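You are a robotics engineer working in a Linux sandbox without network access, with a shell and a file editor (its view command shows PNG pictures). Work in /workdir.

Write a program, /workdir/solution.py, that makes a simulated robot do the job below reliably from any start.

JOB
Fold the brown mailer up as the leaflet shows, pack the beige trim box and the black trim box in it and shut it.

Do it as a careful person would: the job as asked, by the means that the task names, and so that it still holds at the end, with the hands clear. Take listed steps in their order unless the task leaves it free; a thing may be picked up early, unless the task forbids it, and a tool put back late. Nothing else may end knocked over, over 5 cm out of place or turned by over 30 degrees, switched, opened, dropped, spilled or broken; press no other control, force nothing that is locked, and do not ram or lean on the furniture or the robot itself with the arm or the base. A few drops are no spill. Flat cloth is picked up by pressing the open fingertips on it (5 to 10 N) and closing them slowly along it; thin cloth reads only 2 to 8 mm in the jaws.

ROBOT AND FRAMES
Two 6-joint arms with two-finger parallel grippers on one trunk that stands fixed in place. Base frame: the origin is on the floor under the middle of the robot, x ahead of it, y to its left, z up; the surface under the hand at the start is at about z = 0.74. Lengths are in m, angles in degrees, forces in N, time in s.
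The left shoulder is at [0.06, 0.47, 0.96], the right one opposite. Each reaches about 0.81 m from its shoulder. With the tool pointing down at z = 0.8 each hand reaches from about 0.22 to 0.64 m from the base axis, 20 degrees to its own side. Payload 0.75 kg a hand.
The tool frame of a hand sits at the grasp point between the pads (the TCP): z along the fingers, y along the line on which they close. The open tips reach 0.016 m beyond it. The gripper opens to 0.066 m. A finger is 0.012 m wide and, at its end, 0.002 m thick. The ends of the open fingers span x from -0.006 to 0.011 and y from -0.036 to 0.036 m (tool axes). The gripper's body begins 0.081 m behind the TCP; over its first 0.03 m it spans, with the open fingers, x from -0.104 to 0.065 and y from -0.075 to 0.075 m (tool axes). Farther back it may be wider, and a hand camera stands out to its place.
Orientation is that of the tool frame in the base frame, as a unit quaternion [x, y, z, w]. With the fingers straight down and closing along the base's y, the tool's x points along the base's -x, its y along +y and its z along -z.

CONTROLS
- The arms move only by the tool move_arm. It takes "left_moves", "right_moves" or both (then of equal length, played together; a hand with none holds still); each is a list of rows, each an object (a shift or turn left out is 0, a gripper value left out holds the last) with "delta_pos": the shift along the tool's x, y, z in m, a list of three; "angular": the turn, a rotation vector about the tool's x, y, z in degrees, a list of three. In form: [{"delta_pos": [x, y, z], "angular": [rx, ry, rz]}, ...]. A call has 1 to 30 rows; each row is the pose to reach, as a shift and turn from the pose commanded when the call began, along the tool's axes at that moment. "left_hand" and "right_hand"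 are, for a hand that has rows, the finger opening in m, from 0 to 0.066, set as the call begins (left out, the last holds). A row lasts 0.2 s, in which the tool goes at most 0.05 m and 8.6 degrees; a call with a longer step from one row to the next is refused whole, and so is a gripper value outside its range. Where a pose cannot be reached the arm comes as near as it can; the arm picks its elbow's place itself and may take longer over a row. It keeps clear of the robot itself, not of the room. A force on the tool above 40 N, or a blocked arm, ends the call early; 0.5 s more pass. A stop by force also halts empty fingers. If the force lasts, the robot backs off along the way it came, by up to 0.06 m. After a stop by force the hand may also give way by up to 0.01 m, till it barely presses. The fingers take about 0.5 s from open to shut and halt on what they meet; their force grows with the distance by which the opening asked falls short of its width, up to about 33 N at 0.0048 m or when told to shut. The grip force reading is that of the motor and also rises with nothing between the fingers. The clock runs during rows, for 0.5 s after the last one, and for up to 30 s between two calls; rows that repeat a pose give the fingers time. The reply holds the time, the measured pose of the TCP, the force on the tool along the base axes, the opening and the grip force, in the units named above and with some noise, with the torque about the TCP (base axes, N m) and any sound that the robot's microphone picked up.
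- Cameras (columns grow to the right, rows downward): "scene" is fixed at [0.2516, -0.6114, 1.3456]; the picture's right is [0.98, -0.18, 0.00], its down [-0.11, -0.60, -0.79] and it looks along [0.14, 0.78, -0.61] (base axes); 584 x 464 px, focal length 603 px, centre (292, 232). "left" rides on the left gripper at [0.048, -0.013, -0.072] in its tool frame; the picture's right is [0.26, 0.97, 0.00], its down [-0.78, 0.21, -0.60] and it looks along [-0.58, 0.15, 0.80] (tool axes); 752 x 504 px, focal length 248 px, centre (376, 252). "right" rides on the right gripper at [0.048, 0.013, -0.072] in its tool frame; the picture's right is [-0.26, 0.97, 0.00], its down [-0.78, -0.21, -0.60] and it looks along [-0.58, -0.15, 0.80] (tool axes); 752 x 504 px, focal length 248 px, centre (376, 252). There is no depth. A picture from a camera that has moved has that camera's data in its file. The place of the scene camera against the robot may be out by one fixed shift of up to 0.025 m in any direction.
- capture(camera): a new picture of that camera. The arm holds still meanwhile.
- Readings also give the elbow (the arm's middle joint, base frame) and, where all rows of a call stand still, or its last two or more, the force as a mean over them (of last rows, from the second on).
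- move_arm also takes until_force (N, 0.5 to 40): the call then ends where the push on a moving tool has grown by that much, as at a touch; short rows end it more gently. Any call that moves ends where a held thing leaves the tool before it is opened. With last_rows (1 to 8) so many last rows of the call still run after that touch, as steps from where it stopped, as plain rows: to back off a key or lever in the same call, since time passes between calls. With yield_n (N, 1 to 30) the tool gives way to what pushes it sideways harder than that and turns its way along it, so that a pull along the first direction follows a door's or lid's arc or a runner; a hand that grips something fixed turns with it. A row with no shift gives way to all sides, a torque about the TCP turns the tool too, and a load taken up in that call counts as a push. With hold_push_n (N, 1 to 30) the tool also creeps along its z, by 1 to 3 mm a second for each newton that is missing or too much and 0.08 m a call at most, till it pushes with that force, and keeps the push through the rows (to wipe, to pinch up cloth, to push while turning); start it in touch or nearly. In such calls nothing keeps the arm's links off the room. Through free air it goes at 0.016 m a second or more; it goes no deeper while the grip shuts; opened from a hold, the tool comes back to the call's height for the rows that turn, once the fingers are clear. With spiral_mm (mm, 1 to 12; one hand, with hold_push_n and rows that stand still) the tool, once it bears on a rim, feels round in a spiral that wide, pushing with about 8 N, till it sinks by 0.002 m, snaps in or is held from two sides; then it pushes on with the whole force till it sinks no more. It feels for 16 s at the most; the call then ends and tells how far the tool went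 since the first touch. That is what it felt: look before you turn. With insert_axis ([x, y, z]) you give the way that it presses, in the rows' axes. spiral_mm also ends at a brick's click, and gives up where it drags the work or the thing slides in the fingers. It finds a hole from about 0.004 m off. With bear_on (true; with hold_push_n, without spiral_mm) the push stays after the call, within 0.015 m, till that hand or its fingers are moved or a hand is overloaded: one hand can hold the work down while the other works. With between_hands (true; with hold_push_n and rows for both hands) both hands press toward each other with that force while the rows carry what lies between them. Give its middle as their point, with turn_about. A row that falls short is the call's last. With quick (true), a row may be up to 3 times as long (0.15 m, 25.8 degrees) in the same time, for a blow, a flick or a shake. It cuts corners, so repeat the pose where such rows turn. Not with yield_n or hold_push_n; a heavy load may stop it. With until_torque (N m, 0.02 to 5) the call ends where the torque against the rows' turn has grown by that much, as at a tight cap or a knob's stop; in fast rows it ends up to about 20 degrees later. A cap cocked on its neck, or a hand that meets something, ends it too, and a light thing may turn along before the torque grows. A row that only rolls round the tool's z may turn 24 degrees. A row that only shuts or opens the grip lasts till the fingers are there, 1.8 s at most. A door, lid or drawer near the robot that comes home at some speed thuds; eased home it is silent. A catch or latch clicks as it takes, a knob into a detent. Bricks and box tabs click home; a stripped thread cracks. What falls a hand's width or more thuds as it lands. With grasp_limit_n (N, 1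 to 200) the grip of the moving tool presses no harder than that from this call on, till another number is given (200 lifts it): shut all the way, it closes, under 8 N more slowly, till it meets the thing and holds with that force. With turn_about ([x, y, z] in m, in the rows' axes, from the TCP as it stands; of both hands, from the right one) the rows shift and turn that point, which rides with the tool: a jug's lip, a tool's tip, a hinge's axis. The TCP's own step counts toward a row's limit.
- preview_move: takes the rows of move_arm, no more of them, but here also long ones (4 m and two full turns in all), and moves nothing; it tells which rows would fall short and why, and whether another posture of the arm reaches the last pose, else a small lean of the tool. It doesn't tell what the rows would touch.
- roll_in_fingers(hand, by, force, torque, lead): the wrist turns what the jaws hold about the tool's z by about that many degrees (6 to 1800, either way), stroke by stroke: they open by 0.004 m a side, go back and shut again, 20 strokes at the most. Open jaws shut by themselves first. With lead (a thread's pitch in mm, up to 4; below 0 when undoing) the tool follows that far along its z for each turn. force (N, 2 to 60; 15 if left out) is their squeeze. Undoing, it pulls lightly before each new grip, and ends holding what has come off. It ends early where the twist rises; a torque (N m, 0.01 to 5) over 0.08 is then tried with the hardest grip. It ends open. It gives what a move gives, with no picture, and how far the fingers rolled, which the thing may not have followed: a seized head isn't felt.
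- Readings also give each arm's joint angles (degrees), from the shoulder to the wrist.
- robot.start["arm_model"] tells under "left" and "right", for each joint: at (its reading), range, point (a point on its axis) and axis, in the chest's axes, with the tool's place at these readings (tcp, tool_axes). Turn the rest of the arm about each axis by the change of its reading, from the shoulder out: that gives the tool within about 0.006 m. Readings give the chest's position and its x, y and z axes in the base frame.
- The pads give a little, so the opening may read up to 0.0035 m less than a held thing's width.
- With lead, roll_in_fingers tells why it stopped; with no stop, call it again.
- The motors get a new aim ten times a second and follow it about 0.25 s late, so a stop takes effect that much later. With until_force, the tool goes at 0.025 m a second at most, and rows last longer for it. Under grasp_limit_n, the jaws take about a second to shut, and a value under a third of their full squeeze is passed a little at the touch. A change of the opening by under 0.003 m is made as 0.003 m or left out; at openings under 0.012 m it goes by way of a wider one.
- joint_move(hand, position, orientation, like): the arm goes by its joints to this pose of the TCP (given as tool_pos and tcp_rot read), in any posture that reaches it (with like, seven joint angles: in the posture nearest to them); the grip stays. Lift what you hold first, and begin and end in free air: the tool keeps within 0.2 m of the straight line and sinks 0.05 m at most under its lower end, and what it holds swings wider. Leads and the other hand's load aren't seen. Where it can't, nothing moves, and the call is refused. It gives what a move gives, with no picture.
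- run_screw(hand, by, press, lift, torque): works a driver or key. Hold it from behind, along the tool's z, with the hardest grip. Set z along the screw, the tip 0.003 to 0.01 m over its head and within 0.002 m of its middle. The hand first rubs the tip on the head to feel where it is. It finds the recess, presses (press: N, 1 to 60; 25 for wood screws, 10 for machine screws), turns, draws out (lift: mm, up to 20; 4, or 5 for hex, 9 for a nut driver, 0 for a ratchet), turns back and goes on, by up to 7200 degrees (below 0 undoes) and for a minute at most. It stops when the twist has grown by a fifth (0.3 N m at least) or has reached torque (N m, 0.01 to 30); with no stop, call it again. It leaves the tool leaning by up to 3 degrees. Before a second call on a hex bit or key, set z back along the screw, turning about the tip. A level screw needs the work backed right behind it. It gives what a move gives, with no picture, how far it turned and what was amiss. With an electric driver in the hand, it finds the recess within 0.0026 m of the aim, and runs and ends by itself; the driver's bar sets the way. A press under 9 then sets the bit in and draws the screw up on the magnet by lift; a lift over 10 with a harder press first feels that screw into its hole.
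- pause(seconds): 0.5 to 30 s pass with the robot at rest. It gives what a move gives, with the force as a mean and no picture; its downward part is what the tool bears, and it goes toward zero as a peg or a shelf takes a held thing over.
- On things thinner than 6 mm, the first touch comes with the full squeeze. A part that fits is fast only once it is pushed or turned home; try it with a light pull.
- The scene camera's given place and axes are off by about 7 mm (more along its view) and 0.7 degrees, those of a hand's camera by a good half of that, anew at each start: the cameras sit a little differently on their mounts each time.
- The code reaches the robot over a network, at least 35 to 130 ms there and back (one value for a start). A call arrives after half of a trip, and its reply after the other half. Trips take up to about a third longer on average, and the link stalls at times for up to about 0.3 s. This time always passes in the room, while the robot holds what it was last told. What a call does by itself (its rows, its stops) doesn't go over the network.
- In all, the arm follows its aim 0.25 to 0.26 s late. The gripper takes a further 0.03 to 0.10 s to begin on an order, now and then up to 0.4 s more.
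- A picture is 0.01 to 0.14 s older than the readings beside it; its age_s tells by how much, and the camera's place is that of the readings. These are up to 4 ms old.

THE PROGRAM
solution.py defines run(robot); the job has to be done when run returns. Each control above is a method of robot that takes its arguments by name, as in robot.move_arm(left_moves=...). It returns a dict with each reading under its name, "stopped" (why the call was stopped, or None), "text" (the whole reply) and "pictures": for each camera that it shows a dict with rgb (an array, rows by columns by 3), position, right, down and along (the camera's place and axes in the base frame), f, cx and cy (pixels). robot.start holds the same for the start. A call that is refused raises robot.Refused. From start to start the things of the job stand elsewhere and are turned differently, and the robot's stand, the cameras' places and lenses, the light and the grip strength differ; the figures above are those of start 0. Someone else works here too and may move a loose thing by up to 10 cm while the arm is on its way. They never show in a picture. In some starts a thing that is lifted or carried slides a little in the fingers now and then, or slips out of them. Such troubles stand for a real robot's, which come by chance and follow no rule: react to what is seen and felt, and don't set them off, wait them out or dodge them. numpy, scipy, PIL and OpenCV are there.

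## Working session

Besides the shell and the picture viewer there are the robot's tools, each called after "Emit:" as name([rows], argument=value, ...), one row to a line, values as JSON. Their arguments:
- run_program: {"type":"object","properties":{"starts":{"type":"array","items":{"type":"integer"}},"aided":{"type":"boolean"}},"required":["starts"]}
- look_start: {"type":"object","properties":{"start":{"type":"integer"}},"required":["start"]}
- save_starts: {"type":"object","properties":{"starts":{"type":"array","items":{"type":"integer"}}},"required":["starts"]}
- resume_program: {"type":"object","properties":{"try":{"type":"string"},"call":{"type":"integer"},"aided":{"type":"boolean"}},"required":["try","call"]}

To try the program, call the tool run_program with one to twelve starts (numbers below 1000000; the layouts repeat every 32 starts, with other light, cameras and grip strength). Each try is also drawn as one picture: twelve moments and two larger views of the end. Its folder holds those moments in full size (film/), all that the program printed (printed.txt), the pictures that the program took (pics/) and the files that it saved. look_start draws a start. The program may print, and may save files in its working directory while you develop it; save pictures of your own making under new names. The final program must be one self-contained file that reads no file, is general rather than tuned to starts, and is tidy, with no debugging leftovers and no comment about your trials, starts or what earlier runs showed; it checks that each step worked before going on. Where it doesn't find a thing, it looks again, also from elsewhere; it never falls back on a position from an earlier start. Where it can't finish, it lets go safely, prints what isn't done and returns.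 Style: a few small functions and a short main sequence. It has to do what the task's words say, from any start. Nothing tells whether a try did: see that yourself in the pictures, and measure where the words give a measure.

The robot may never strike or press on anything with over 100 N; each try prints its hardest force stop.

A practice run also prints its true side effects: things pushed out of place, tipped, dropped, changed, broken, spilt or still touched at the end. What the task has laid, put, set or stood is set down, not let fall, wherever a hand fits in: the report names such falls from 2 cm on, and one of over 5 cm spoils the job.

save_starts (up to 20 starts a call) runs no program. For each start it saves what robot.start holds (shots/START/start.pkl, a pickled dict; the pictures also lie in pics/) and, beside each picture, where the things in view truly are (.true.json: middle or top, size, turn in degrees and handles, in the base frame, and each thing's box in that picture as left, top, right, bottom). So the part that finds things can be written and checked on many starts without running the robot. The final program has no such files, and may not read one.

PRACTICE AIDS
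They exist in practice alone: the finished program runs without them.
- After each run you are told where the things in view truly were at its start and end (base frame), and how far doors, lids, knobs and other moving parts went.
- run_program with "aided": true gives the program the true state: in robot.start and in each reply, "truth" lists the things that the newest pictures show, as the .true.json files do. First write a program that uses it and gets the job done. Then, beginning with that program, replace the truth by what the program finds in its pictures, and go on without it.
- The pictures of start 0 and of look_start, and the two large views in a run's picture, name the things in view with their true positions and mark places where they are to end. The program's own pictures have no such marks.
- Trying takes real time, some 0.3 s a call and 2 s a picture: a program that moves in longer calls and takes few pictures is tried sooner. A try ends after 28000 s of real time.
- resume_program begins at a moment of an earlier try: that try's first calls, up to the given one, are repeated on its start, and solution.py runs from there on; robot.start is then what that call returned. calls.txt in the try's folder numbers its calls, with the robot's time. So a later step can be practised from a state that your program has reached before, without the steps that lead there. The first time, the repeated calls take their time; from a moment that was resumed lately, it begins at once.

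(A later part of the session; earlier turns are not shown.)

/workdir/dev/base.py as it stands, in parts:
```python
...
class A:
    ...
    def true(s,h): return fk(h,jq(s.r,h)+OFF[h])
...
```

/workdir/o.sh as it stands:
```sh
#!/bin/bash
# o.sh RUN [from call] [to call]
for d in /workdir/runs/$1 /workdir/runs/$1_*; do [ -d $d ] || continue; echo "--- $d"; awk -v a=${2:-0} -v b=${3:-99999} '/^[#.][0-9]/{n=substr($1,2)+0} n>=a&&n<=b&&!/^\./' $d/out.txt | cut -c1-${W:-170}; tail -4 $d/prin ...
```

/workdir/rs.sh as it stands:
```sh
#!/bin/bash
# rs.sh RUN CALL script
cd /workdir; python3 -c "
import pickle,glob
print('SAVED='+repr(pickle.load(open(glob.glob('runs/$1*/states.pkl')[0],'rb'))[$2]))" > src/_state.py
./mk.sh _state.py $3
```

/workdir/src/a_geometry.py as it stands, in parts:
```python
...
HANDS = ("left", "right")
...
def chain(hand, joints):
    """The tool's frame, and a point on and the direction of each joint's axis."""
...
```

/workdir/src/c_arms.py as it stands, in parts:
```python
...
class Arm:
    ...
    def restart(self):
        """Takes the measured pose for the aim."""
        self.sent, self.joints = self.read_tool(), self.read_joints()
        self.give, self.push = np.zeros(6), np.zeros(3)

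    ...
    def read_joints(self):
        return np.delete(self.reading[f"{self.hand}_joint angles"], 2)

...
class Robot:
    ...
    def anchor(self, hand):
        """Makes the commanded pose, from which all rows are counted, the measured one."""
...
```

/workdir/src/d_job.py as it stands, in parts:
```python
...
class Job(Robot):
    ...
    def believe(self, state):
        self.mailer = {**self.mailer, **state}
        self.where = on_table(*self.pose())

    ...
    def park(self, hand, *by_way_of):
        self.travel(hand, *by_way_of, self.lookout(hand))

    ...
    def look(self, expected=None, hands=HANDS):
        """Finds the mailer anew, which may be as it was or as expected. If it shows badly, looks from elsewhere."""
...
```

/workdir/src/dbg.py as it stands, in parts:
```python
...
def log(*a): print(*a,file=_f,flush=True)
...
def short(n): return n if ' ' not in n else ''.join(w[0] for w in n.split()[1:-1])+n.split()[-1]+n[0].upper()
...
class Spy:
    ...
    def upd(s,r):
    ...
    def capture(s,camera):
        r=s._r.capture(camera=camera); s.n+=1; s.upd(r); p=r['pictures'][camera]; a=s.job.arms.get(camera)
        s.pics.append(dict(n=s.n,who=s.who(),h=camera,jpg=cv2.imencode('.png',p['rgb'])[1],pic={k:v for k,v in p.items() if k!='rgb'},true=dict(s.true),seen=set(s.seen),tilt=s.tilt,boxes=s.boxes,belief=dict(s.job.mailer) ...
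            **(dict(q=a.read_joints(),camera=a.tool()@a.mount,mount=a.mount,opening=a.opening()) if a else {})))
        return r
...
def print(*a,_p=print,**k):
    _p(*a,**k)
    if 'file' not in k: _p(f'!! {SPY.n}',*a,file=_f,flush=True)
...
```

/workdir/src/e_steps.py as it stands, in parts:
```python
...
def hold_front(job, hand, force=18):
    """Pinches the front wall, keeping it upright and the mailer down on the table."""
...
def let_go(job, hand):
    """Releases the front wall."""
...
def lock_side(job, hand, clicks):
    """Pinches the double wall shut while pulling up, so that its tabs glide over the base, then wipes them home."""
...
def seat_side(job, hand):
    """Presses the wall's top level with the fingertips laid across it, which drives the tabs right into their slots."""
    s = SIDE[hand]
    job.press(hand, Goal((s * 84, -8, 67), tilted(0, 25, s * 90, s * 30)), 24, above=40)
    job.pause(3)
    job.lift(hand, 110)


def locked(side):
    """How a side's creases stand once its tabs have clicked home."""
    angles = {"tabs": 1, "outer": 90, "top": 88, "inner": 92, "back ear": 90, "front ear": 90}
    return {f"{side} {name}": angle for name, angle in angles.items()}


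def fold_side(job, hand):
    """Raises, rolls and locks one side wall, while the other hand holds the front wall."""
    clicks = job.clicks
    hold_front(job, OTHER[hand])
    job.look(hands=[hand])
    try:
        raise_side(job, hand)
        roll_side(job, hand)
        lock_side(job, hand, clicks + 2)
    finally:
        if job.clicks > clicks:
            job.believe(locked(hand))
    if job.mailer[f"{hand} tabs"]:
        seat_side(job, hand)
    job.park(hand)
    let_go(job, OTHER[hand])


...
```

Emit:
run_program(starts=[405,408], aided=true)

```text
start 405: the program ran to its end; ended at 1574 s after 781 calls; force stops 0; side effects: none; picture: runs/126_start405/film.png
truly, at the start (base frame, m): brown mailer middle [0.328, 0.049, 0.741], turned -63.0 degrees; trim box middle [0.407, -0.302, 0.75], turned -152.0 degrees; brown mailer inside top [0.332, 0.051, 0.743], turned -63.0 degrees; trim box middle [0.58, -0.131, 0.75], turned -148.0 degrees; brown mailer back wall middle [0.405, 0.088, 0.741], turned to -0.0 degrees (shut 90.0, open 0.0); brown mailer left back ear middle [0.354, 0.184, 0.741], turned to 0.0 degrees (shut 90.0, open 0.0); brown mailer left lid wing middle [0.434, 0.215, 0.741], turned to 0.0 degrees (shut 90.0, open 0.0); brown mailer lid middle [0.479, 0.126, 0.741], turned to -0.0 degrees (shut 90.0, open 0.0); brown mailer left outer wall middle [0.274, 0.156, 0.741], turned to -0.0 degrees (shut 90.0, open 0.0); brown mailer left wall top middle [0.258, 0.187, 0.741], turned to 0.0 degrees (shut 90.0, open 0.0); brown mailer tuck flap middle [0.551, 0.163, 0.741], turned to -0.0 degrees (shut 90.0, open 0.0); brown mailer right back ear middle [0.453, -0.009, 0.741], turned to 0.0 degrees (shut 90.0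, open 0.0); brown mailer left inner wall middle [0.242, 0.217, 0.741], turned to 0.0 degrees (shut 90.0, open 0.0); brown mailer right lid wing middle [0.525, 0.037, 0.741], turned to 0.0 degrees (shut 90.0, open 0.0); brown mailer right inner wall middle [0.415, -0.119, 0.741], turned to 0.0 degrees (shut 90.0, open 0.0); brown mailer front wall middle [0.253, 0.01, 0.741], turned to 0.0 degrees (shut 90.0, open 0.0)
truly, at the end (base frame, m): brown mailer right wall top middle [0.377, -0.045, 0.804], turned to 91.5 degrees (shut 90.0, open 0.0); brown mailer left wall top middle [0.38, 0.125, 0.805], turned to 88.6 degrees (shut 90.0, open 0.0); brown mailer right outer wall middle [0.377, -0.048, 0.773], turned to 89.6 degrees (shut 90.0, open 0.0); brown mailer right lid wing middle [0.378, -0.035, 0.779], turned to 94.2 degrees (shut 90.0, open 0.0); brown mailer left outer wall middle [0.38, 0.129, 0.773], turned to 89.6 degrees (shut 90.0, open 0.0); brown mailer right inner wall middle [0.377, -0.041, 0.773], turned to 87.8 degrees (shut 90.0, open 0.0); brown mailer left lid wing middle [0.381, 0.115, 0.779], turned to 95.2 degrees (shut 90.0, open 0.0); brown mailer left inner wall middle [0.38, 0.121, 0.774], turned to 90.7 degrees (shut 90.0, open 0.0); brown mailer lid middle [0.378, 0.04, 0.802], turned to 91.3 degrees (shut 90.0, open 0.0); brown mailer front wall middle [0.324, 0.041, 0.773], turned to 89.2 degrees (shut 90.0, open 0.0); brown mailer tuck flap middle [0.327, 0.041, 0.772], turned to 88.3 degrees (shut 90.0, open 0.0); leather swatch middle [0.273, 0.49, 0.758], turned -90.0 degrees; brown mailer back wall middle [0.432, 0.039, 0.773], turned to 91.1 degrees (shut 90.0, open 0.0); swatch rest middle [0.39, 0.49, 0.748], turned -90.0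 degrees; leather swatch middle [0.429, 0.49, 0.758], turned -90.0 degrees; leather swatch middle [0.507, 0.49, 0.758], turned -90.0 degrees
truly, parts that move: brown mailer back wall turns from 90 (shut) to 0 (open) degrees: -0 at the start, -0 to 147.2 on the way, 91.1 at the end; brown mailer left back ear turns from 90 (shut) to 0 (open) degrees: 0 at the start, -26.3 to 167.4 on the way, 89.5 at the end; brown mailer left lid wing turns from 90 (shut) to 0 (open) degrees: 0 at the start, 0 to 164.1 on the way, 95.2 at the end; brown mailer lid turns from 90 (shut) to 0 (open) degrees: -0 at the start, -8.7 to 91.3 on the way, 91.3 at the end; brown mailer left outer wall turns from 90 (shut) to 0 (open) degrees: -0 at the start, -0.3 to 90.7 on the way, 89.6 at the end; brown mailer left wall top turns from 90 (shut) to 0 (open) degrees: 0 at the start, -0.4 to 99.1 on the way, 88.6 at the end; brown mailer tuck flap turns from 90 (shut) to 0 (open) degrees: -0 at the start, -0.6 to 111.3 on the way, 88.3 at the end; brown mailer right back ear turns from 90 (shut) to 0 (open) degrees: 0 at the start, -25.7 to 161.4 on the way, 89.5 at the end
set_aside: stopped in row 6 (right hand): the held thing left the tool; the commanded pose is now the measured one
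done

start 408: the program ran to its end; ended at 1642 s after 833 calls; force stops 0; side effects: none; picture: runs/126_start408/film.png
truly, at the start (base frame, m): brown mailer middle [0.327, 0.186, 0.741], turned -81.0 degrees; trim box middle [0.351, -0.183, 0.75], turned -160.0 degrees; brown mailer inside top [0.331, 0.187, 0.743], turned -81.0 degrees; trim box middle [0.54, 0.015, 0.75], turned 161.0 degrees; brown mailer back wall middle [0.411, 0.2, 0.741], turned to -0.0 degrees (shut 90.0, open 0.0); brown mailer right inner wall middle [0.356, -0.001, 0.741], turned to 0.0 degrees (shut 90.0, open 0.0); brown mailer left back ear middle [0.393, 0.307, 0.741], turned to 0.0 degrees (shut 90.0, open 0.0); brown mailer left outer wall middle [0.308, 0.305, 0.741], turned to -0.0 degrees (shut 90.0, open 0.0); brown mailer front wall middle [0.243, 0.173, 0.741], turned to 0.0 degrees (shut 90.0, open 0.0); brown mailer right wall top middle [0.351, 0.033, 0.741], turned to 0.0 degrees (shut 90.0, open 0.0); brown mailer left wall top middle [0.303, 0.339, 0.741], turned to 0.0 degrees (shut 90.0, open 0.0); brown mailer lid middle [0.494, 0.213, 0.741], turned to -0.0 degrees (shut 90.0, open 0.0); brown mailer left front ear middle [0.227, 0.28, 0.741], turned to -0.0 degrees (shut 90.0, open 0.0); brown mailer right back ear middle [0.427, 0.092, 0.741], turned to 0.0 degrees (shut 90.0, open 0.0); brown mailer left lid wing middle [0.479, 0.312, 0.741], turned to 0.0 degrees (shut 90.0, open 0.0); brown mailer right outer wall middle [0.346, 0.068, 0.741], turned to -0.0 degrees (shut 90.0, open 0.0)
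truly, at the end (base frame, m): brown mailer right wall top middle [0.369, -0.002, 0.804], turned to 92.8 degrees (shut 90.0, open 0.0); brown mailer left wall top middle [0.375, 0.169, 0.804], turned to 90.5 degrees (shut 90.0, open 0.0); brown mailer right outer wall middle [0.369, -0.005, 0.773], turned to 89.6 degrees (shut 90.0, open 0.0); brown mailer left outer wall middle [0.375, 0.172, 0.773], turned to 89.6 degrees (shut 90.0, open 0.0); brown mailer right lid wing middle [0.371, 0.01, 0.779], turned to 97.3 degrees (shut 90.0, open 0.0); brown mailer right inner wall middle [0.369, 0.002, 0.773], turned to 86.5 degrees (shut 90.0, open 0.0); brown mailer left lid wing middle [0.376, 0.159, 0.779], turned to 93.5 degrees (shut 90.0, open 0.0); brown mailer left inner wall middle [0.375, 0.165, 0.773], turned to 88.9 degrees (shut 90.0, open 0.0); brown mailer lid middle [0.373, 0.084, 0.802], turned to 91.3 degrees (shut 90.0, open 0.0); brown mailer front wall middle [0.318, 0.085, 0.773], turned to 89.3 degrees (shut 90.0, open 0.0); brown mailer back wall middle [0.426, 0.082, 0.773], turned to 91.1 degrees (shut 90.0, open 0.0); leather swatch middle [0.273, 0.59, 0.758], turned -90.0 degrees; leather swatch middle [0.351, 0.59, 0.758], turned -90.0 degrees; swatch rest middle [0.39, 0.59, 0.748], turned -90.0 degrees; leather swatch middle [0.429, 0.59, 0.758], turned -90.0 degrees; leather swatch middle [0.507, 0.59, 0.758], turned -90.0 degrees
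truly, parts that move: brown mailer back wall turns from 90 (shut) to 0 (open) degrees: -0 at the start, -0 to 147.5 on the way, 91.1 at the end; brown mailer right inner wall turns from 90 (shut) to 0 (open) degrees: 0 at the start, 0 to 108.7 on the way, 86.5 at the end; brown mailer left back ear turns from 90 (shut) to 0 (open) degrees: 0 at the start, -27.1 to 168.7 on the way, 89.5 at the end; brown mailer left outer wall turns from 90 (shut) to 0 (open) degrees: -0 at the start, -0.1 to 90.8 on the way, 89.6 at the end; brown mailer front wall turns from 90 (shut) to 0 (open) degrees: 0 at the start, 0 to 140.6 on the way, 89.3 at the end; brown mailer right wall top turns from 90 (shut) to 0 (open) degrees: 0 at the start, -0.1 to 97.6 on the way, 92.8 at the end; brown mailer left wall top turns from 90 (shut) to 0 (open) degrees: 0 at the start, -0.3 to 98.7 on the way, 90.5 at the end; brown mailer lid turns from 90 (shut) to 0 (open) degrees: -0 at the start, -9.1 to 91.3 on the way, 91.3 at the end
set_aside: the box had to be drawn nearer first
done
```

```bash
cd /workdir; grep -n "^== .*fold_side" runs/126_start405/out.txt | cut -c1-60; a=$(grep "^== .*fold_side right" runs/126_start405/out.txt | head -1 | awk '{print $2}'); W=190 ./o.sh 126_start405 $((a+9)) $((a+52))
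```

```text
421:== 477  >> fold_side right
494:== 554 x=380 y=45 yaw=-96 >> fold_side left
--- /workdir/runs/126_start405
#488 raise_side<fold_side r (218 -5 3) e(3 0 -1) F(7 -7 5) topR=-0
#489 raise_side<fold_side r (99 -6 56) e(0 -1 1) F(6 -4 4) innerR=19 outerR=81
#490 roll_side<fold_side r (101 -3 75) e(2 2 -1) F(-5 5 -5) g22.0 
#491 roll_side<fold_side r (93 -4 76) e(2 1 0) F(5 -4 4) g22.0 outerR=86
#492 roll_side<fold_side r (85 -5 77) e(-2 0 1) F(6 -7 4) g22.0 topR=4 outerR=91
#493 roll_side<fold_side r (84 -5 76) e(1 0 1) F(12 -5 4) g21.7 innerR=25 topR=10 fearR=98
#494 roll_side<fold_side r (79 -5 74) e(0 0 1) F(10 -5 6) g25.1 bearR=96 innerR=32 topR=25 fearR=107
#495 roll_side<fold_side r (73 -5 70) e(-2 0 2) F(7 -5 10) g33.1 innerR=35 topR=44
#496 roll_side<fold_side r (92 -2 47) e(2 3 3) F(1 0 -5) g44.1 bearR=94 innerR=23 topR=25 fearR=97
#497 roll_side<fold_side r (90 -2 44) e(0 3 6) F(3 1 -3) g44.5 innerR=28 topR=33
#498 roll_side<fold_side r (90 -1 38) e(0 4 6) F(3 0 -1) g41.4 innerR=37 topR=55
#499 roll_side<fold_side r (88 -2 41) e(-2 3 9) F(0 -1 1) g33.4 stopped in row 4 (right hand): the held thing left the tool; the commanded pose is now the measured one innerR=35 topR=75
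#502 roll_side<fold_side l (-32 -55 43) e(1 -1 0) F(-1 -2 20) g2.3 topR=81
#502 roll_side<fold_side r (88 -2 40) e(-2 3 8) F(4 -2 1) g33.1 
#503 roll_side<fold_side r (88 -4 37) e(-2 1 5) F(2 0 0) g33.1 topR=89
#504 roll_side<fold_side r (89 -7 26) e(0 -2 -3) F(7 -3 5) g30.4 innerR=57 topR=92 fearR=94
#505 roll_side<fold_side r (88 -7 19) e(-1 -2 -1) F(11 -5 7) g36.1 bearR=90 innerR=59 topR=93 fearR=90 outerR=89
#506 lock_side<fold_side r (88 -5 18) e(-2 -2 -3) F(-1 1 -0) g25.5 stopped in row 1 (right hand): the held thing left the tool; the commanded pose is now the measured one y=65 innerR=66 topR
#509 lock_side<fold_side l (-33 -55 41) e(0 -1 -2) F(0 2 20) g2.3 
#509 lock_side<fold_side r (88 -5 19) e(-2 -2 -2) F(-8 3 -4) g25.5 
#510 lock_side<fold_side r (88 -5 19) e(-2 -2 -2) F(-7 2 -4) g25.5 
#511 lock_side<fold_side r (89 -6 21) e(-1 -3 0) F(-6 2 -4) g8.7 innerR=108 topR=73
#513 lock_side<fold_side r (88 -5 21) e(-2 -2 -1) F(-7 4 2) g8.7 
#515 lock_side<fold_side r (87 -5 15) e(-3 -2 -1) F(-2 1 22) g9.1 heard: click, click back=87 innerR=100 topR=80
#516 relax<lock_side r (84 -6 16) e(1 -1 1) F(7 -3 0) g9.1 
#518 lock_side<fold_side r (84 -29 100) e(-1 -4 -5) F(-9 5 -3) g22.0 
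#524 bear_on<press r (84 -7 67) e(0 1 1) F(-1 0 6) 
#525 bear_on<press r (83 -7 66) e(-1 1 -1) F(-6 4 25) innerR=90 topR=89
#526 pause innerR=88 topR=91
set_aside: stopped in row 6 (right hand): the held thing left the tool; the commanded pose is now the measured one
done
```

```bash
cd /workdir && ls runs/125_start405/pics | grep png | sort -n | awk -F_ '$1>480' | tr '\n' ' '; sed -n 1,200p src/a_geometry.py | grep -n -i -E "tab|slot|inner|top" | head -20
```

```text
498_left.png 499_right.png 519_left.png 520_right.png 536_left.png 537_right.png 545_right.png 610_left.png 611_right.png 619_right.png 678_left.png 679_right.png 689_right.png 749_left.png 750_right.png 758_right.png 817_left.png 818_right.png 834_left.png 835_right.png 843_right.png 903_left.png 904_right.png 4:origin on the table under the middle of the base, u to the right, v towards the
19:TABLE = 740.0
71:def on_table(x, y, yaw):
72:    return frame((x, y, TABLE), turn(z=yaw))
142:    inner = [(158, 51.5), (217.5, 48), (217.5, 39), (221, 37), (221, 20), (217.5, 18)]
153:                ("top", f"{side} outer", 151.3, along([(151.3, 51.5), (158, 51.5)])),
154:                ("inner", f"{side} top", 158, along(inner))):
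```

```bash
cd /workdir && cat > src/x3.py <<'EOF'

def main(job):
    for h in HANDS:
        job.anchor(h); job.arms[h].restart()
    job.believe({**locked('right'),'right tabs':0}); job.look()
    log('true',{short(k):round(v,1) for k,v in SPY.true.items()})
    log('seen',{short(k):round(v,1) for k,v in job.mailer.items()})
    hold_front(job,'left'); job.look(hands=['right'])
    c=job.clicks
    seat_side(job,'right'); job.park('right'); let_go(job,'left'); job.look()
    log('true',{short(k):round(v,1) for k,v in SPY.true.items()})
    print('clicks',job.clicks-c)
EOF
./rs.sh 126_start405 477 x3.py; python3 - <<'EOF'
import cv2,numpy as np
r=[]
for n in ('545_right','611_right','610_left','619_right'):
    im=cv2.imread(f'/workdir/runs/125_start405/pics/{n}.png'); im=cv2.resize(im[20:300,190:590],(800,560),interpolation=cv2.INTER_CUBIC)
    cv2.putText(im,n,(4,18),0,0.55,(0,255,255),2); r.append(im)
cv2.imwrite('/workdir/t_m.png',np.vstack([np.hstack(r[:2]),np.hstack(r[2:])]))
EOF
```

```text
(no output)
```

Emit:
resume_program(try="125_start405", call=554, aided=true)

```text
start 405: the program ran to its end; ended at 1174 s after 34 calls; force stops 0; side effects: none; picture: runs/127_start405/film.png
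truly, at the start (base frame, m): brown mailer middle [0.328, 0.049, 0.741], turned -63.0 degrees; trim box middle [0.407, -0.302, 0.75], turned -152.0 degrees; brown mailer inside top [0.332, 0.051, 0.743], turned -63.0 degrees; trim box middle [0.58, -0.131, 0.75], turned -148.0 degrees; brown mailer back wall middle [0.405, 0.088, 0.741], turned to -0.0 degrees (shut 90.0, open 0.0); brown mailer left back ear middle [0.354, 0.184, 0.741], turned to 0.0 degrees (shut 90.0, open 0.0); brown mailer left lid wing middle [0.434, 0.215, 0.741], turned to 0.0 degrees (shut 90.0, open 0.0); brown mailer lid middle [0.479, 0.126, 0.741], turned to -0.0 degrees (shut 90.0, open 0.0); brown mailer left outer wall middle [0.274, 0.156, 0.741], turned to -0.0 degrees (shut 90.0, open 0.0); brown mailer left wall top middle [0.258, 0.187, 0.741], turned to 0.0 degrees (shut 90.0, open 0.0); brown mailer tuck flap middle [0.551, 0.163, 0.741], turned to -0.0 degrees (shut 90.0, open 0.0); brown mailer right back ear middle [0.453, -0.009, 0.741], turned to 0.0 degrees (shut 90.0, open 0.0); brown mailer left inner wall middle [0.242, 0.217, 0.741], turned to 0.0 degrees (shut 90.0, open 0.0); brown mailer right lid wing middle [0.525, 0.037, 0.741], turned to 0.0 degrees (shut 90.0, open 0.0); brown mailer right inner wall middle [0.415, -0.119, 0.741], turned to 0.0 degrees (shut 90.0, open 0.0); brown mailer front wall middle [0.253, 0.01, 0.741], turned to 0.0 degrees (shut 90.0, open 0.0)
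truly, at the end (base frame, m): brown mailer middle [0.347, 0.064, 0.741], turned -87.0 degrees; trim box middle [0.407, -0.302, 0.75], turned -152.0 degrees; brown mailer inside top [0.351, 0.064, 0.743], turned -87.0 degrees; trim box middle [0.292, -0.331, 0.75], turned 93.0 degrees; brown mailer left lid wing middle [0.399, 0.167, 0.857], turned to 1.3 degrees (shut 90.0, open 0.0); brown mailer right lid wing middle [0.411, -0.033, 0.857], turned to 0.0 degrees (shut 90.0, open 0.0); brown mailer right wall top middle [0.352, -0.021, 0.805], turned to 87.0 degrees (shut 90.0, open 0.0); brown mailer left inner wall middle [0.336, 0.252, 0.751], turned to 14.8 degrees (shut 90.0, open 0.0); brown mailer left front ear middle [0.311, 0.144, 0.772], turned to 96.4 degrees (shut 90.0, open 0.0); brown mailer tuck flap middle [0.408, 0.068, 0.937], turned to 0.4 degrees (shut 90.0, open 0.0); brown mailer left wall top middle [0.338, 0.219, 0.742], turned to 0.6 degrees (shut 90.0, open 0.0); brown mailer right outer wall middle [0.352, -0.024, 0.773], turned to 89.6 degrees (shut 90.0, open 0.0); brown mailer right inner wall middle [0.352, -0.017, 0.774], turned to 92.3 degrees (shut 90.0, open 0.0); brown mailer left back ear middle [0.373, 0.149, 0.772], turned to 94.8 degrees (shut 90.0, open 0.0); brown mailer left outer wall middle [0.34, 0.184, 0.742], turned to 0.5 degrees (shut 90.0, open 0.0); brown mailer right back ear middle [0.383, -0.019, 0.772], turned to 89.5 degrees (shut 90.0, open 0.0)
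truly, parts that move: brown mailer back wall turns from 90 (shut) to 0 (open) degrees: -0 at the start, -0 to 146.4 on the way, 87.9 at the end; brown mailer left back ear turns from 90 (shut) to 0 (open) degrees: 0 at the start, -24 to 164.8 on the way, 94.8 at the end; brown mailer left lid wing turns from 90 (shut) to 0 (open) degrees: 0 at the start, 0 to 1.9 on the way, 1.3 at the end; brown mailer lid turns from 90 (shut) to 0 (open) degrees: -0 at the start, -4.7 to 9.3 on the way, -0.1 at the end; brown mailer left outer wall turns from 90 (shut) to 0 (open) degrees: -0 at the start, -0 to 0.7 on the way, 0.5 at the end; brown mailer left wall top turns from 90 (shut) to 0 (open) degrees: 0 at the start, -0.2 to 0.8 on the way, 0.6 at the end; brown mailer tuck flap turns from 90 (shut) to 0 (open) degrees: -0 at the start, -0 to 0.4 on the way, 0.4 at the end; brown mailer right back ear turns from 90 (shut) to 0 (open) degrees: 0 at the start, -23.3 to 162.3 on the way, 89.5 at the end
clicks 2
```

```bash
cd /workdir && python3 - <<'EOF'
p='src/e_steps.py'; s=open(p).read()
old='''        lock_side(job, hand, clicks + 2)
    finally:
        if job.clicks > clicks:
            job.believe(locked(hand))
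    if job.mailer[f"{hand} tabs"]:
        seat_side(job, hand)
'''
new='''        lock_side(job, hand, clicks + 2)
        seat_side(job, hand)
    finally:
        if job.clicks > clicks:
            job.believe(locked(hand))
'''
assert old in s; open(p,'w').write(s.replace(old,new))
EOF
grep joint runs/125_start408/calls.txt | awk '{printf "%s(%s) ",$1,$2}'; echo; ls runs/125_start408/film; grep "^== " runs/126_start408/out.txt | cut -c1-110; grep -E "rack|calib|boxes" runs/126_start408/out.txt | cut -c1-170
```

```text
1(0.8) 2(1.6) 123(228.4) 127(235.2) 270(500.3) 274(506.9) 425(822.1) 428(825.9) 429(826.6) 430(827.4) 432(829.2) 433(830.0) 434(830.8) 436(832.8) 437(833.6) 438(834.3) 459(870.5) 460(871.2) 461(872.0) 463(874.4) 464(875.2) 465(876.0) 467(878.2) 468(879.0) 469(879.7) 471(882.1) 472(882.8) 473(883.6) 492(917.4) 493(918.2) 494(918.9) 496(920.9) 497(921.7) 498(922.5) 500(925.5) 501(926.2) 502(927.0) 506(934.4) 724(1379.6) 725(1380.4) 
00_0s.png
01_53s.png
02_107s.png
03_184s.png
04_299s.png
05_457s.png
06_626s.png
07_820s.png
08_1014s.png
09_1249s.png
10_1536s.png
11_1821s.png
== 0 x=327 y=186 yaw=-81 >> STAGE come to the table
== 4  >> STAGE find the mailer
== 89  >> STAGE make room
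== 95  >> set_aside  
== 115  >> set_aside  
== 134  >> set_aside  
== 162  >> STAGE raise the front and back walls
== 162  >> drag 
== 180 x=351 y=90 yaw=-92 >> prick_up 1 217.5 0
== 196 y=93 innerR=16 >> prick_up -1 217.5 0
== 212 x=355 innerL=16 >> lift_back 
== 212  >> prick_up -1 133.5 81
== 247 x=358 y=85 back=41 bearL=22 >> lift_front 
== 247  >> prick_up -1 133.5 -81
== 283 x=370 y=76 yaw=-96 front=25 fearL=23 >> lift_front 
== 303 front=44 >> drag 
== 322 x=352 y=91 yaw=-91 back=38 >> fold_front 
== 340 front=83 fearL=-3 >> slide 
== 358 x=343 y=88 yaw=-88 >> fold_back 
== 379 back=87 bearL=-4 bearR=-11 >> STAGE fold the ears in
== 379  >> slide 
== 395 x=358 back=82 >> fold_two_ears right
== 428 x=354 back=68 bearR=96 fearR=96 >> slide 
== 446 x=362 >> fold_two_ears left
== 479 x=354 bearL=98 fearL=96 >> stand_back 
== 500 yaw=-85 back=86 >> STAGE roll the side walls in
== 500  >> fold_side right
== 564 x=349 innerR=88 front=89 topR=91 bearR=90 outerR=90 fearR=90 >> slide 
== 580 x=379 y=43 yaw=-96 back=88 >> fold_side left
== 637 bearL=90 outerL=90 topL=90 fearL=90 innerL=89 >> STAGE pack the trim boxes
== 637  >> slide 
== 664 x=374 yaw=-90 >> pack_box  -26 7
== 691  >> pack_box  23 7
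== 725  >> STAGE shut the lid
== 725  >> slide 
== 741 x=368 y=86 >> fold_wing right
== 762 wingR=97 >> fold_wing left
== 786 x=371 wingL=94 >> fold_tuck 
== 810 tuck=54 >> shut_lid 
== 833 back=91 lid=91 tuck=88 >> end
.11 travel<calibrate l (30 34 185) e(-2 -1 -5) 
.12 travel<calibrate l (30 35 185) e(-1 -1 -5) 
.15 travel<calibrate l (16 -57 153) e(-1 -2 -1) 
.18 travel<calibrate l (-30 103 152) e(1 5 1) 
.21 travel<calibrate l (-99 3 120) e(-1 0 -1) 
.22 travel<calibrate l (-115 -11 112) e(0 1 0) 
.25 travel<calibrate l (-112 16 112) e(-1 -1 1) 
.28 travel<calibrate l (-26 42 162) e(0 -2 2) 
.31 travel<calibrate l (-6 -24 159) e(2 -1 -3) 
.34 travel<calibrate l (-44 -47 131) e(0 1 0) 
.35 travel<calibrate l (-72 -30 129) e(0 2 0) 
.38 travel<calibrate l (-61 32 108) e(-1 1 1) 
.41 travel<calibrate l (29 23 129) e(-1 -2 -1) 
.44 travel<calibrate l (-13 -28 124) e(2 0 -1) 
.50 travel<calibrate r (33 33 188) e(1 -2 -2) 
.53 travel<calibrate r (17 -56 152) e(-1 -1 -2) 
.56 travel<calibrate r (114 78 153) e(3 3 2) 
.59 travel<calibrate r (115 -36 140) e(-1 0 0) 
.60 travel<calibrate r (155 -56 111) e(-1 -1 0) 
.63 travel<calibrate r (159 -25 112) e(-3 1 1) 
.66 travel<calibrate r (91 26 159) e(2 0 -1) 
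.67 travel<calibrate r (91 27 159) e(2 1 -1) 
.70 travel<calibrate r (50 -31 157) e(-1 1 -5) 
.73 travel<calibrate r (76 -59 136) e(-2 -1 2) 
.74 travel<calibrate r (107 -61 132) e(-3 0 3) 
.77 travel<calibrate r (116 -7 110) e(-1 -2 1) 
.78 travel<calibrate r (115 1 108) e(-2 -1 1) 
.81 travel<calibrate r (32 27 132) e(2 1 2) 
.84 travel<calibrate r (58 -41 124) e(2 -1 -2) 
calibration True [12, 12] gauge (2.2 -1.8 -0.3) (1.5 0.0 -0.2 -3.2 -1.0 5.4) (-0.2 0.1 0.1 -0.9 0.6 -1.3)
#95 boxes edge -284.0 (351 -184 110) (543 12 75) true (351 -183 750 -160 0) (540 15 750 161 0)
#115 boxes edge -284.0 (286 -229 0) (544 12 76) true (286 -228 750 -89 0) (540 15 750 161 0)
#134 boxes edge -284.0 (286 -230 -1) (480 -39 68) true (286 -228 750 -89 0) (479 -38 750 161 0)
#157 boxes edge -284.0 (286 -228 0) (356 -235 5) true (286 -228 750 -89 0) (357 -232 750 92 0)
#510 travel<raise_side r (234 -5 58) e(0 0 -2)  | rack:-8
#511 reach<raise_side r (231 -4 7) e(-1 1 2) F(3 -4 4)  | rack:-6
#512 reach<raise_side r (231 -4 7) e(-1 1 2) F(1 -1 3)  | rack:-6
#513 reach<raise_side r (232 -6 3) e(0 -1 -2) F(3 -4 4)  | rack:-6
== 637 bearL=90 outerL=90 topL=90 fearL=90 innerL=89 >> STAGE pack the trim boxes
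#657 boxes inside 0.00 (-26 7)
#664 boxes edge -284.0 (286 -229 2) (355 -237 2) true (286 -228 750 -89 0) (357 -232 750 92 0)
#684 boxes inside 1.00 (23 7)
#691 boxes edge -284.0 (354 -236 1) true (379 68 753 1 0) (357 -232 750 92 0)
#713 boxes inside 2.05 ()
#720 boxes edge -284.0 true (381 74 753 0 0) (384 21 753 179 0)
```

View /workdir/runs/125_start408/film.png

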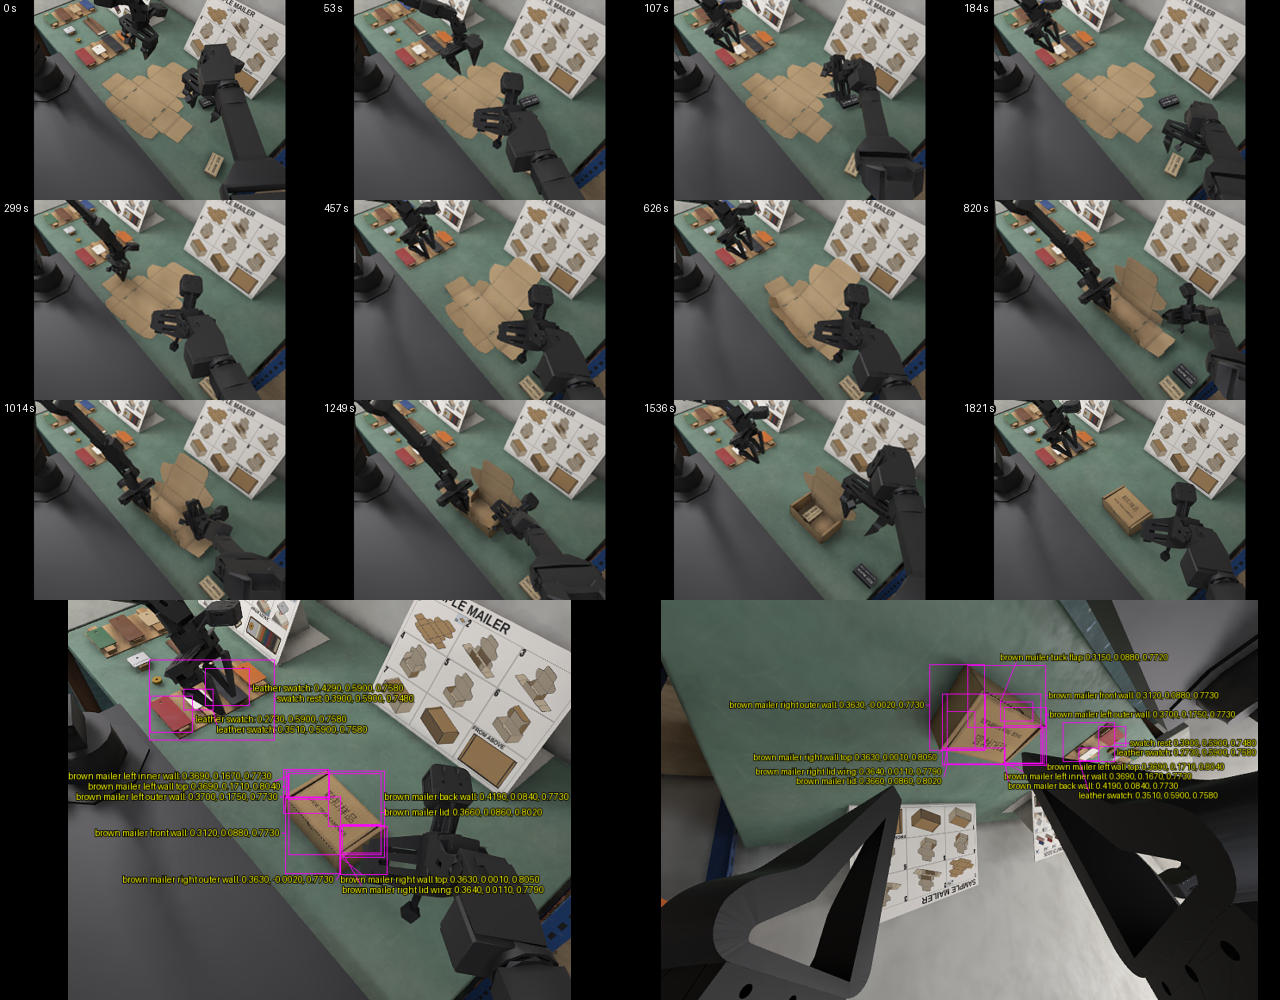

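```bash
cd /workdir && cat > src/x4.py <<'EOF'

def main(job):
    r=SPY._r.start
    print(r['text'][:1500])
    a=job.arms['right']; q=a.read_joints()
    tool,pts,_=chain('right',q+a.zero)
    print('pts',np.round(pts)); print('tool',np.round(tool,2))
    for c in ('scene','right','left'):
        p=SPY._r.capture(camera=c); cv2.imwrite(f'look_{c}.png',p['pictures'][c]['rgb'][...,::-1])
        SPY.upd(p)
    print({short(k):round(v,1) for k,v in SPY.true.items()})
EOF
./rs.sh 126_start408 395 x4.py; sed -n 20,135p src/a_geometry.py; sed -n '410,432p' runs/125_start408/calls.txt | tr '\n' ';'
```

```text
CARD = 2.6
HANDS = ("left", "right")
SIDE = {"left": -1, "right": 1}
OTHER = {"left": "right", "right": "left"}


class Missed(Exception):
    """A try at a step went wrong; it may be tried again."""


class Stuck(Exception):
    """The job cannot be finished."""


# ---------------------------------------------------------------- geometry

def cos(angle):
    return np.cos(np.radians(angle))


def sin(angle):
    return np.sin(np.radians(angle))


def turn(x=0, y=0, z=0):
    """The rotation matrix of a rotation vector."""
    return cv2.Rodrigues(np.radians([x, y, z]))[0]


def turn_of(axes):
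    """The rotation vector of a rotation matrix."""
    return Rotation.from_matrix(axes).as_rotvec(degrees=True)


def frame(origin=(0, 0, 0), axes=np.eye(3)):
    result = np.eye(4)
    result[:3, :3], result[:3, 3] = axes, origin
    return result


def nudge(twist):
    """The frame of a small shift and turn."""
    return frame(twist[:3], turn(*twist[3:]))


def part_way(a, b, share):
    """The frame that lies this share of the way from one to another."""
    step = np.linalg.inv(a) @ b
    return a @ nudge(np.concatenate([step[:3, 3], turn_of(step[:3, :3])]) * share)


def on_table(x, y, yaw):
    return frame((x, y, TABLE), turn(z=yaw))


def place(where, points):
    return np.asarray(points, float) @ where[:3, :3].T + where[:3, 3]


def unit(vectors):
    return vectors / (np.linalg.norm(vectors, axis=-1, keepdims=True) + 1e-9)


# ---------------------------------------------------------------- the arms' kinematics

UPPER_ARM, FOREARM, HAND = np.array([59.55, 0, 300]), 300.0, 199.7


def shoulder(hand):
    return np.array([60.0, -470 * SIDE[hand], 960])


def chain(hand, joints):
    """The tool's frame, and a point on and the direction of each joint's axis."""
    s = SIDE[hand]
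    swing = turn(z=s * joints[0])
    upper = swing @ turn(y=joints[1])
    fore = upper @ turn(y=joints[2])
    twist = fore @ turn(z=s * joints[3])
    bend = twist @ turn(y=joints[4])
    elbow = shoulder(hand) + upper @ UPPER_ARM
    wrist = elbow + fore[:, 2] * FOREARM
    tool = frame(wrist + bend[:, 2] * HAND, bend @ turn(z=s * joints[5]))
    points = [shoulder(hand)] * 2 + [elbow] + [wrist] * 3
    axes = [(0, 0, s), swing[:, 1], swing[:, 1], s * fore[:, 2], twist[:, 1], s * bend[:, 2]]
    return tool, np.array(points), np.array(axes)


def joints_for(hand, tool):
    """The joint angles that give this tool frame, or None if it is out of reach."""
    s, upper = SIDE[hand], np.linalg.norm(UPPER_ARM)
    x, y, z = wrist = place(tool, (0, 0, -HAND)) - shoulder(hand)
    span = np.linalg.norm(wrist)
    if span >= upper + FOREARM:
        return None
    crank = np.arctan2(UPPER_ARM[0], UPPER_ARM[2])
    at_shoulder = np.arccos((upper ** 2 + span ** 2 - FOREARM ** 2) / (2 * upper * span))
    at_elbow = np.arccos((upper ** 2 + FOREARM ** 2 - span ** 2) / (2 * upper * FOREARM))
    q1, q2, q3 = np.degrees([np.arctan2(y, x), np.arctan2(np.hypot(x, y), z) - at_shoulder - crank,
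                             np.pi - at_elbow + crank])
    m = (turn(z=q1) @ turn(y=q2 + q3)).T @ tool[:3, :3]
    q4, q5, q6 = np.degrees([np.arctan2(m[1, 2], m[0, 2]), np.arccos(min(m[2, 2], 1)), np.arctan2(m[2, 1], -m[2, 0])])
    return np.array([s * q1, q2, q3, s * q4, q5, s * q6])


# ---------------------------------------------------------------- the mailer

Panel = namedtuple("Panel", "parent outward crease outline")


def die_cut():
    """The panels of the flat blank; each hangs on its parent by a crease at that distance along outward."""
    def across(half):
        return half + [(-u, v) for u, v in half[::-1]]

    def along(half):
410 794.7 s capture;411 794.7 s capture;412 801.0 s move_arm;413 804.3 s move_arm;414 805.5 s move_arm;415 806.8 s move_arm;416 808.5 s move_arm;417 810.3 s move_arm;418 811.1 s move_arm;419 811.1 s capture;420 816.9 s move_arm;421 817.8 s move_arm;422 819.0 s move_arm;423 820.1 s move_arm;424 821.4 s move_arm;425 822.1 s joint_move;426 824.1 s move_arm;427 825.1 s move_arm;428 825.9 s joint_move;429 826.6 s joint_move;430 827.4 s joint_move;431 828.5 s move_arm;432 829.2 s joint_move;
```

Emit:
resume_program(try="125_start408", call=424, aided=true)

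```text
start 408: the program ran to its end; ended at 822 s after 3 calls; force stops 0; side effects: ml box front is still touched; picture: runs/128_start408/film.png
truly, at the start (base frame, m): brown mailer middle [0.327, 0.186, 0.741], turned -81.0 degrees; trim box middle [0.351, -0.183, 0.75], turned -160.0 degrees; brown mailer inside top [0.331, 0.187, 0.743], turned -81.0 degrees; trim box middle [0.54, 0.015, 0.75], turned 161.0 degrees; brown mailer back wall middle [0.411, 0.2, 0.741], turned to -0.0 degrees (shut 90.0, open 0.0); brown mailer right inner wall middle [0.356, -0.001, 0.741], turned to 0.0 degrees (shut 90.0, open 0.0); brown mailer left back ear middle [0.393, 0.307, 0.741], turned to 0.0 degrees (shut 90.0, open 0.0); brown mailer left outer wall middle [0.308, 0.305, 0.741], turned to -0.0 degrees (shut 90.0, open 0.0); brown mailer front wall middle [0.243, 0.173, 0.741], turned to 0.0 degrees (shut 90.0, open 0.0); brown mailer right wall top middle [0.351, 0.033, 0.741], turned to 0.0 degrees (shut 90.0, open 0.0); brown mailer left wall top middle [0.303, 0.339, 0.741], turned to 0.0 degrees (shut 90.0, open 0.0); brown mailer lid middle [0.494, 0.213, 0.741], turned to -0.0 degrees (shut 90.0, open 0.0); brown mailer left front ear middle [0.227, 0.28, 0.741], turned to -0.0 degrees (shut 90.0, open 0.0); brown mailer right back ear middle [0.427, 0.092, 0.741], turned to 0.0 degrees (shut 90.0, open 0.0); brown mailer left lid wing middle [0.479, 0.312, 0.741], turned to 0.0 degrees (shut 90.0, open 0.0); brown mailer right outer wall middle [0.346, 0.068, 0.741], turned to -0.0 degrees (shut 90.0, open 0.0)
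truly, at the end (base frame, m): brown mailer middle [0.36, 0.089, 0.742], turned -86.0 degrees; trim box middle [0.285, -0.232, 0.75], turned -91.0 degrees; brown mailer inside top [0.364, 0.089, 0.743], turned -86.0 degrees; trim box middle [0.354, -0.231, 0.75], turned 91.0 degrees; brown mailer right back ear middle [0.43, -0.015, 0.771], turned to -12.4 degrees (shut 90.0, open 0.0); brown mailer front wall middle [0.305, 0.085, 0.773], turned to 88.8 degrees (shut 90.0, open 0.0); brown mailer left front ear middle [0.297, 0.194, 0.772], turned to -2.7 degrees (shut 90.0, open 0.0); brown mailer right lid wing middle [0.436, -0.006, 0.856], turned to 0.0 degrees (shut 90.0, open 0.0); brown mailer right outer wall middle [0.368, -0.031, 0.742], turned to 0.0 degrees (shut 90.0, open 0.0); brown mailer right wall top middle [0.371, -0.066, 0.742], turned to 1.1 degrees (shut 90.0, open 0.0); brown mailer left outer wall middle [0.352, 0.209, 0.742], turned to 0.1 degrees (shut 90.0, open 0.0); brown mailer right inner wall middle [0.373, -0.098, 0.751], turned to 16.0 degrees (shut 90.0, open 0.0); brown mailer back wall middle [0.418, 0.093, 0.773], turned to 82.3 degrees (shut 90.0, open 0.0); brown mailer left back ear middle [0.413, 0.201, 0.771], turned to -5.2 degrees (shut 90.0, open 0.0); brown mailer left wall top middle [0.349, 0.243, 0.742], turned to 0.8 degrees (shut 90.0, open 0.0); brown mailer lid middle [0.429, 0.094, 0.856], turned to 0.5 degrees (shut 90.0, open 0.0)
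truly, parts that move: brown mailer back wall turns from 90 (shut) to 0 (open) degrees: -0 at the start, -0 to 148.3 on the way, 82.3 at the end; brown mailer right inner wall turns from 90 (shut) to 0 (open) degrees: 0 at the start, 0 to 38.3 on the way, 16 at the end; brown mailer left back ear turns from 90 (shut) to 0 (open) degrees: 0 at the start, -28.3 to 47.8 on the way, -5.2 at the end; brown mailer left outer wall turns from 90 (shut) to 0 (open) degrees: -0 at the start, -0.1 to 0.2 on the way, 0.1 at the end; brown mailer front wall turns from 90 (shut) to 0 (open) degrees: 0 at the start, 0 to 143.6 on the way, 88.8 at the end; brown mailer right wall top turns from 90 (shut) to 0 (open) degrees: 0 at the start, -0.2 to 1.5 on the way, 1.1 at the end; brown mailer left wall top turns from 90 (shut) to 0 (open) degrees: 0 at the start, -0.2 to 0.8 on the way, 0.8 at the end; brown mailer lid turns from 90 (shut) to 0 (open) degrees: -0 at the start, -0.6 to 9.3 on the way, 0.5 at the end
t: 821.4
left_tool_pos: [0.3113, 0.1306, 0.7985]
left_tcp_rot: [0.683, -0.66, 0.234, 0.208]
left_wrist_force: [-2.9, 3.6, 25.1]
left_torque: [-0.14, -0.22, 0.06]
left_opening: 0.0025
left_gripper_force: 24.4
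left_joint angles: [42.4, 22.6, 0.0, 125.7, 82.5, 24.3, 58.7]
left_elbow: [0.186, 0.3551, 1.214]
right_tool_pos: [0.4625, -0.0316, 0.7698]
right_tcp_rot: [-0.499, 0.763, 0.384, 0.145]
right_wrist_force: [-5.6, -3.6, 4.3]
right_torque: [-0.07, -0.03, -0.08]
right_opening: 0.0
right_gripper_force: 19.2
right_joint angles: [33.9, 55.9, 0.0, 70.2, 61.6, 52.3, -71.9]
right_elbow: [0.2941, -0.3128, 1.079]
right joints allow a turn about the tool's z of: [240.0, -100.0]
chest position: [-0.0002, -0.0001, 0.9599]
chest axes: [[1.0, 0.0, 0.0003], [0.0, 1.0, 0.0001], [-0.0003, -0.0001, 1.0]]
pts [[  60. -470.  960.]
 [  60. -470.  960.]
 [ 295. -313. 1078.]
 [ 496. -179.  901.]
 [ 496. -179.  901.]
 [ 496. -179.  901.]]
tool [[ -0.43  -0.88  -0.17 460.89]
 [ -0.67   0.19   0.72 -35.64]
 [ -0.6    0.43  -0.67 766.32]
 [  0.     0.     0.     1.  ]]
{'x': 360.0, 'y': 89.0, 'yaw': -86.0, 'back': 82.3, 'innerR': 16.0, 'bearL': -5.2, 'outerL': 0.1, 'front': 88.8, 'topR': 1.1, 'topL': 0.8, 'lid': 0.5, 'fearL': -2.7, 'bearR': -12.4, 'wingL': 0.1, 'outerR': 0.0, 'innerL': 15.4, 'fearR': -0.8, 'wingR': 0.0, 'tuck': 0.6}
```

```bash
cd /workdir; python3 - <<'EOF'
import cv2,numpy as np
d='runs/128_start408/'
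a=[cv2.imread(d+f'look_{c}.png') for c in ('scene','right','left')]
a[0]=cv2.resize(a[0],(int(584*504/464),504))
top=np.hstack([a[0],a[1]])
cv2.imwrite('t_m.png',top)
EOF
ls runs/128_start408; sed -n '425,440p' runs/125_start408/calls.txt | tr '\n' ';'
```

```text
calls.txt
film
film.png
look_left.png
look_right.png
look_scene.png
out.txt
pics
pics.pkl
printed.txt
solution.py
states.pkl
425 822.1 s joint_move;426 824.1 s move_arm;427 825.1 s move_arm;428 825.9 s joint_move;429 826.6 s joint_move;430 827.4 s joint_move;431 828.5 s move_arm;432 829.2 s joint_move;433 830.0 s joint_move;434 830.8 s joint_move;435 832.0 s move_arm;436 832.8 s joint_move;437 833.6 s joint_move;438 834.3 s joint_move;439 835.7 s move_arm;440 837.6 s move_arm;
```

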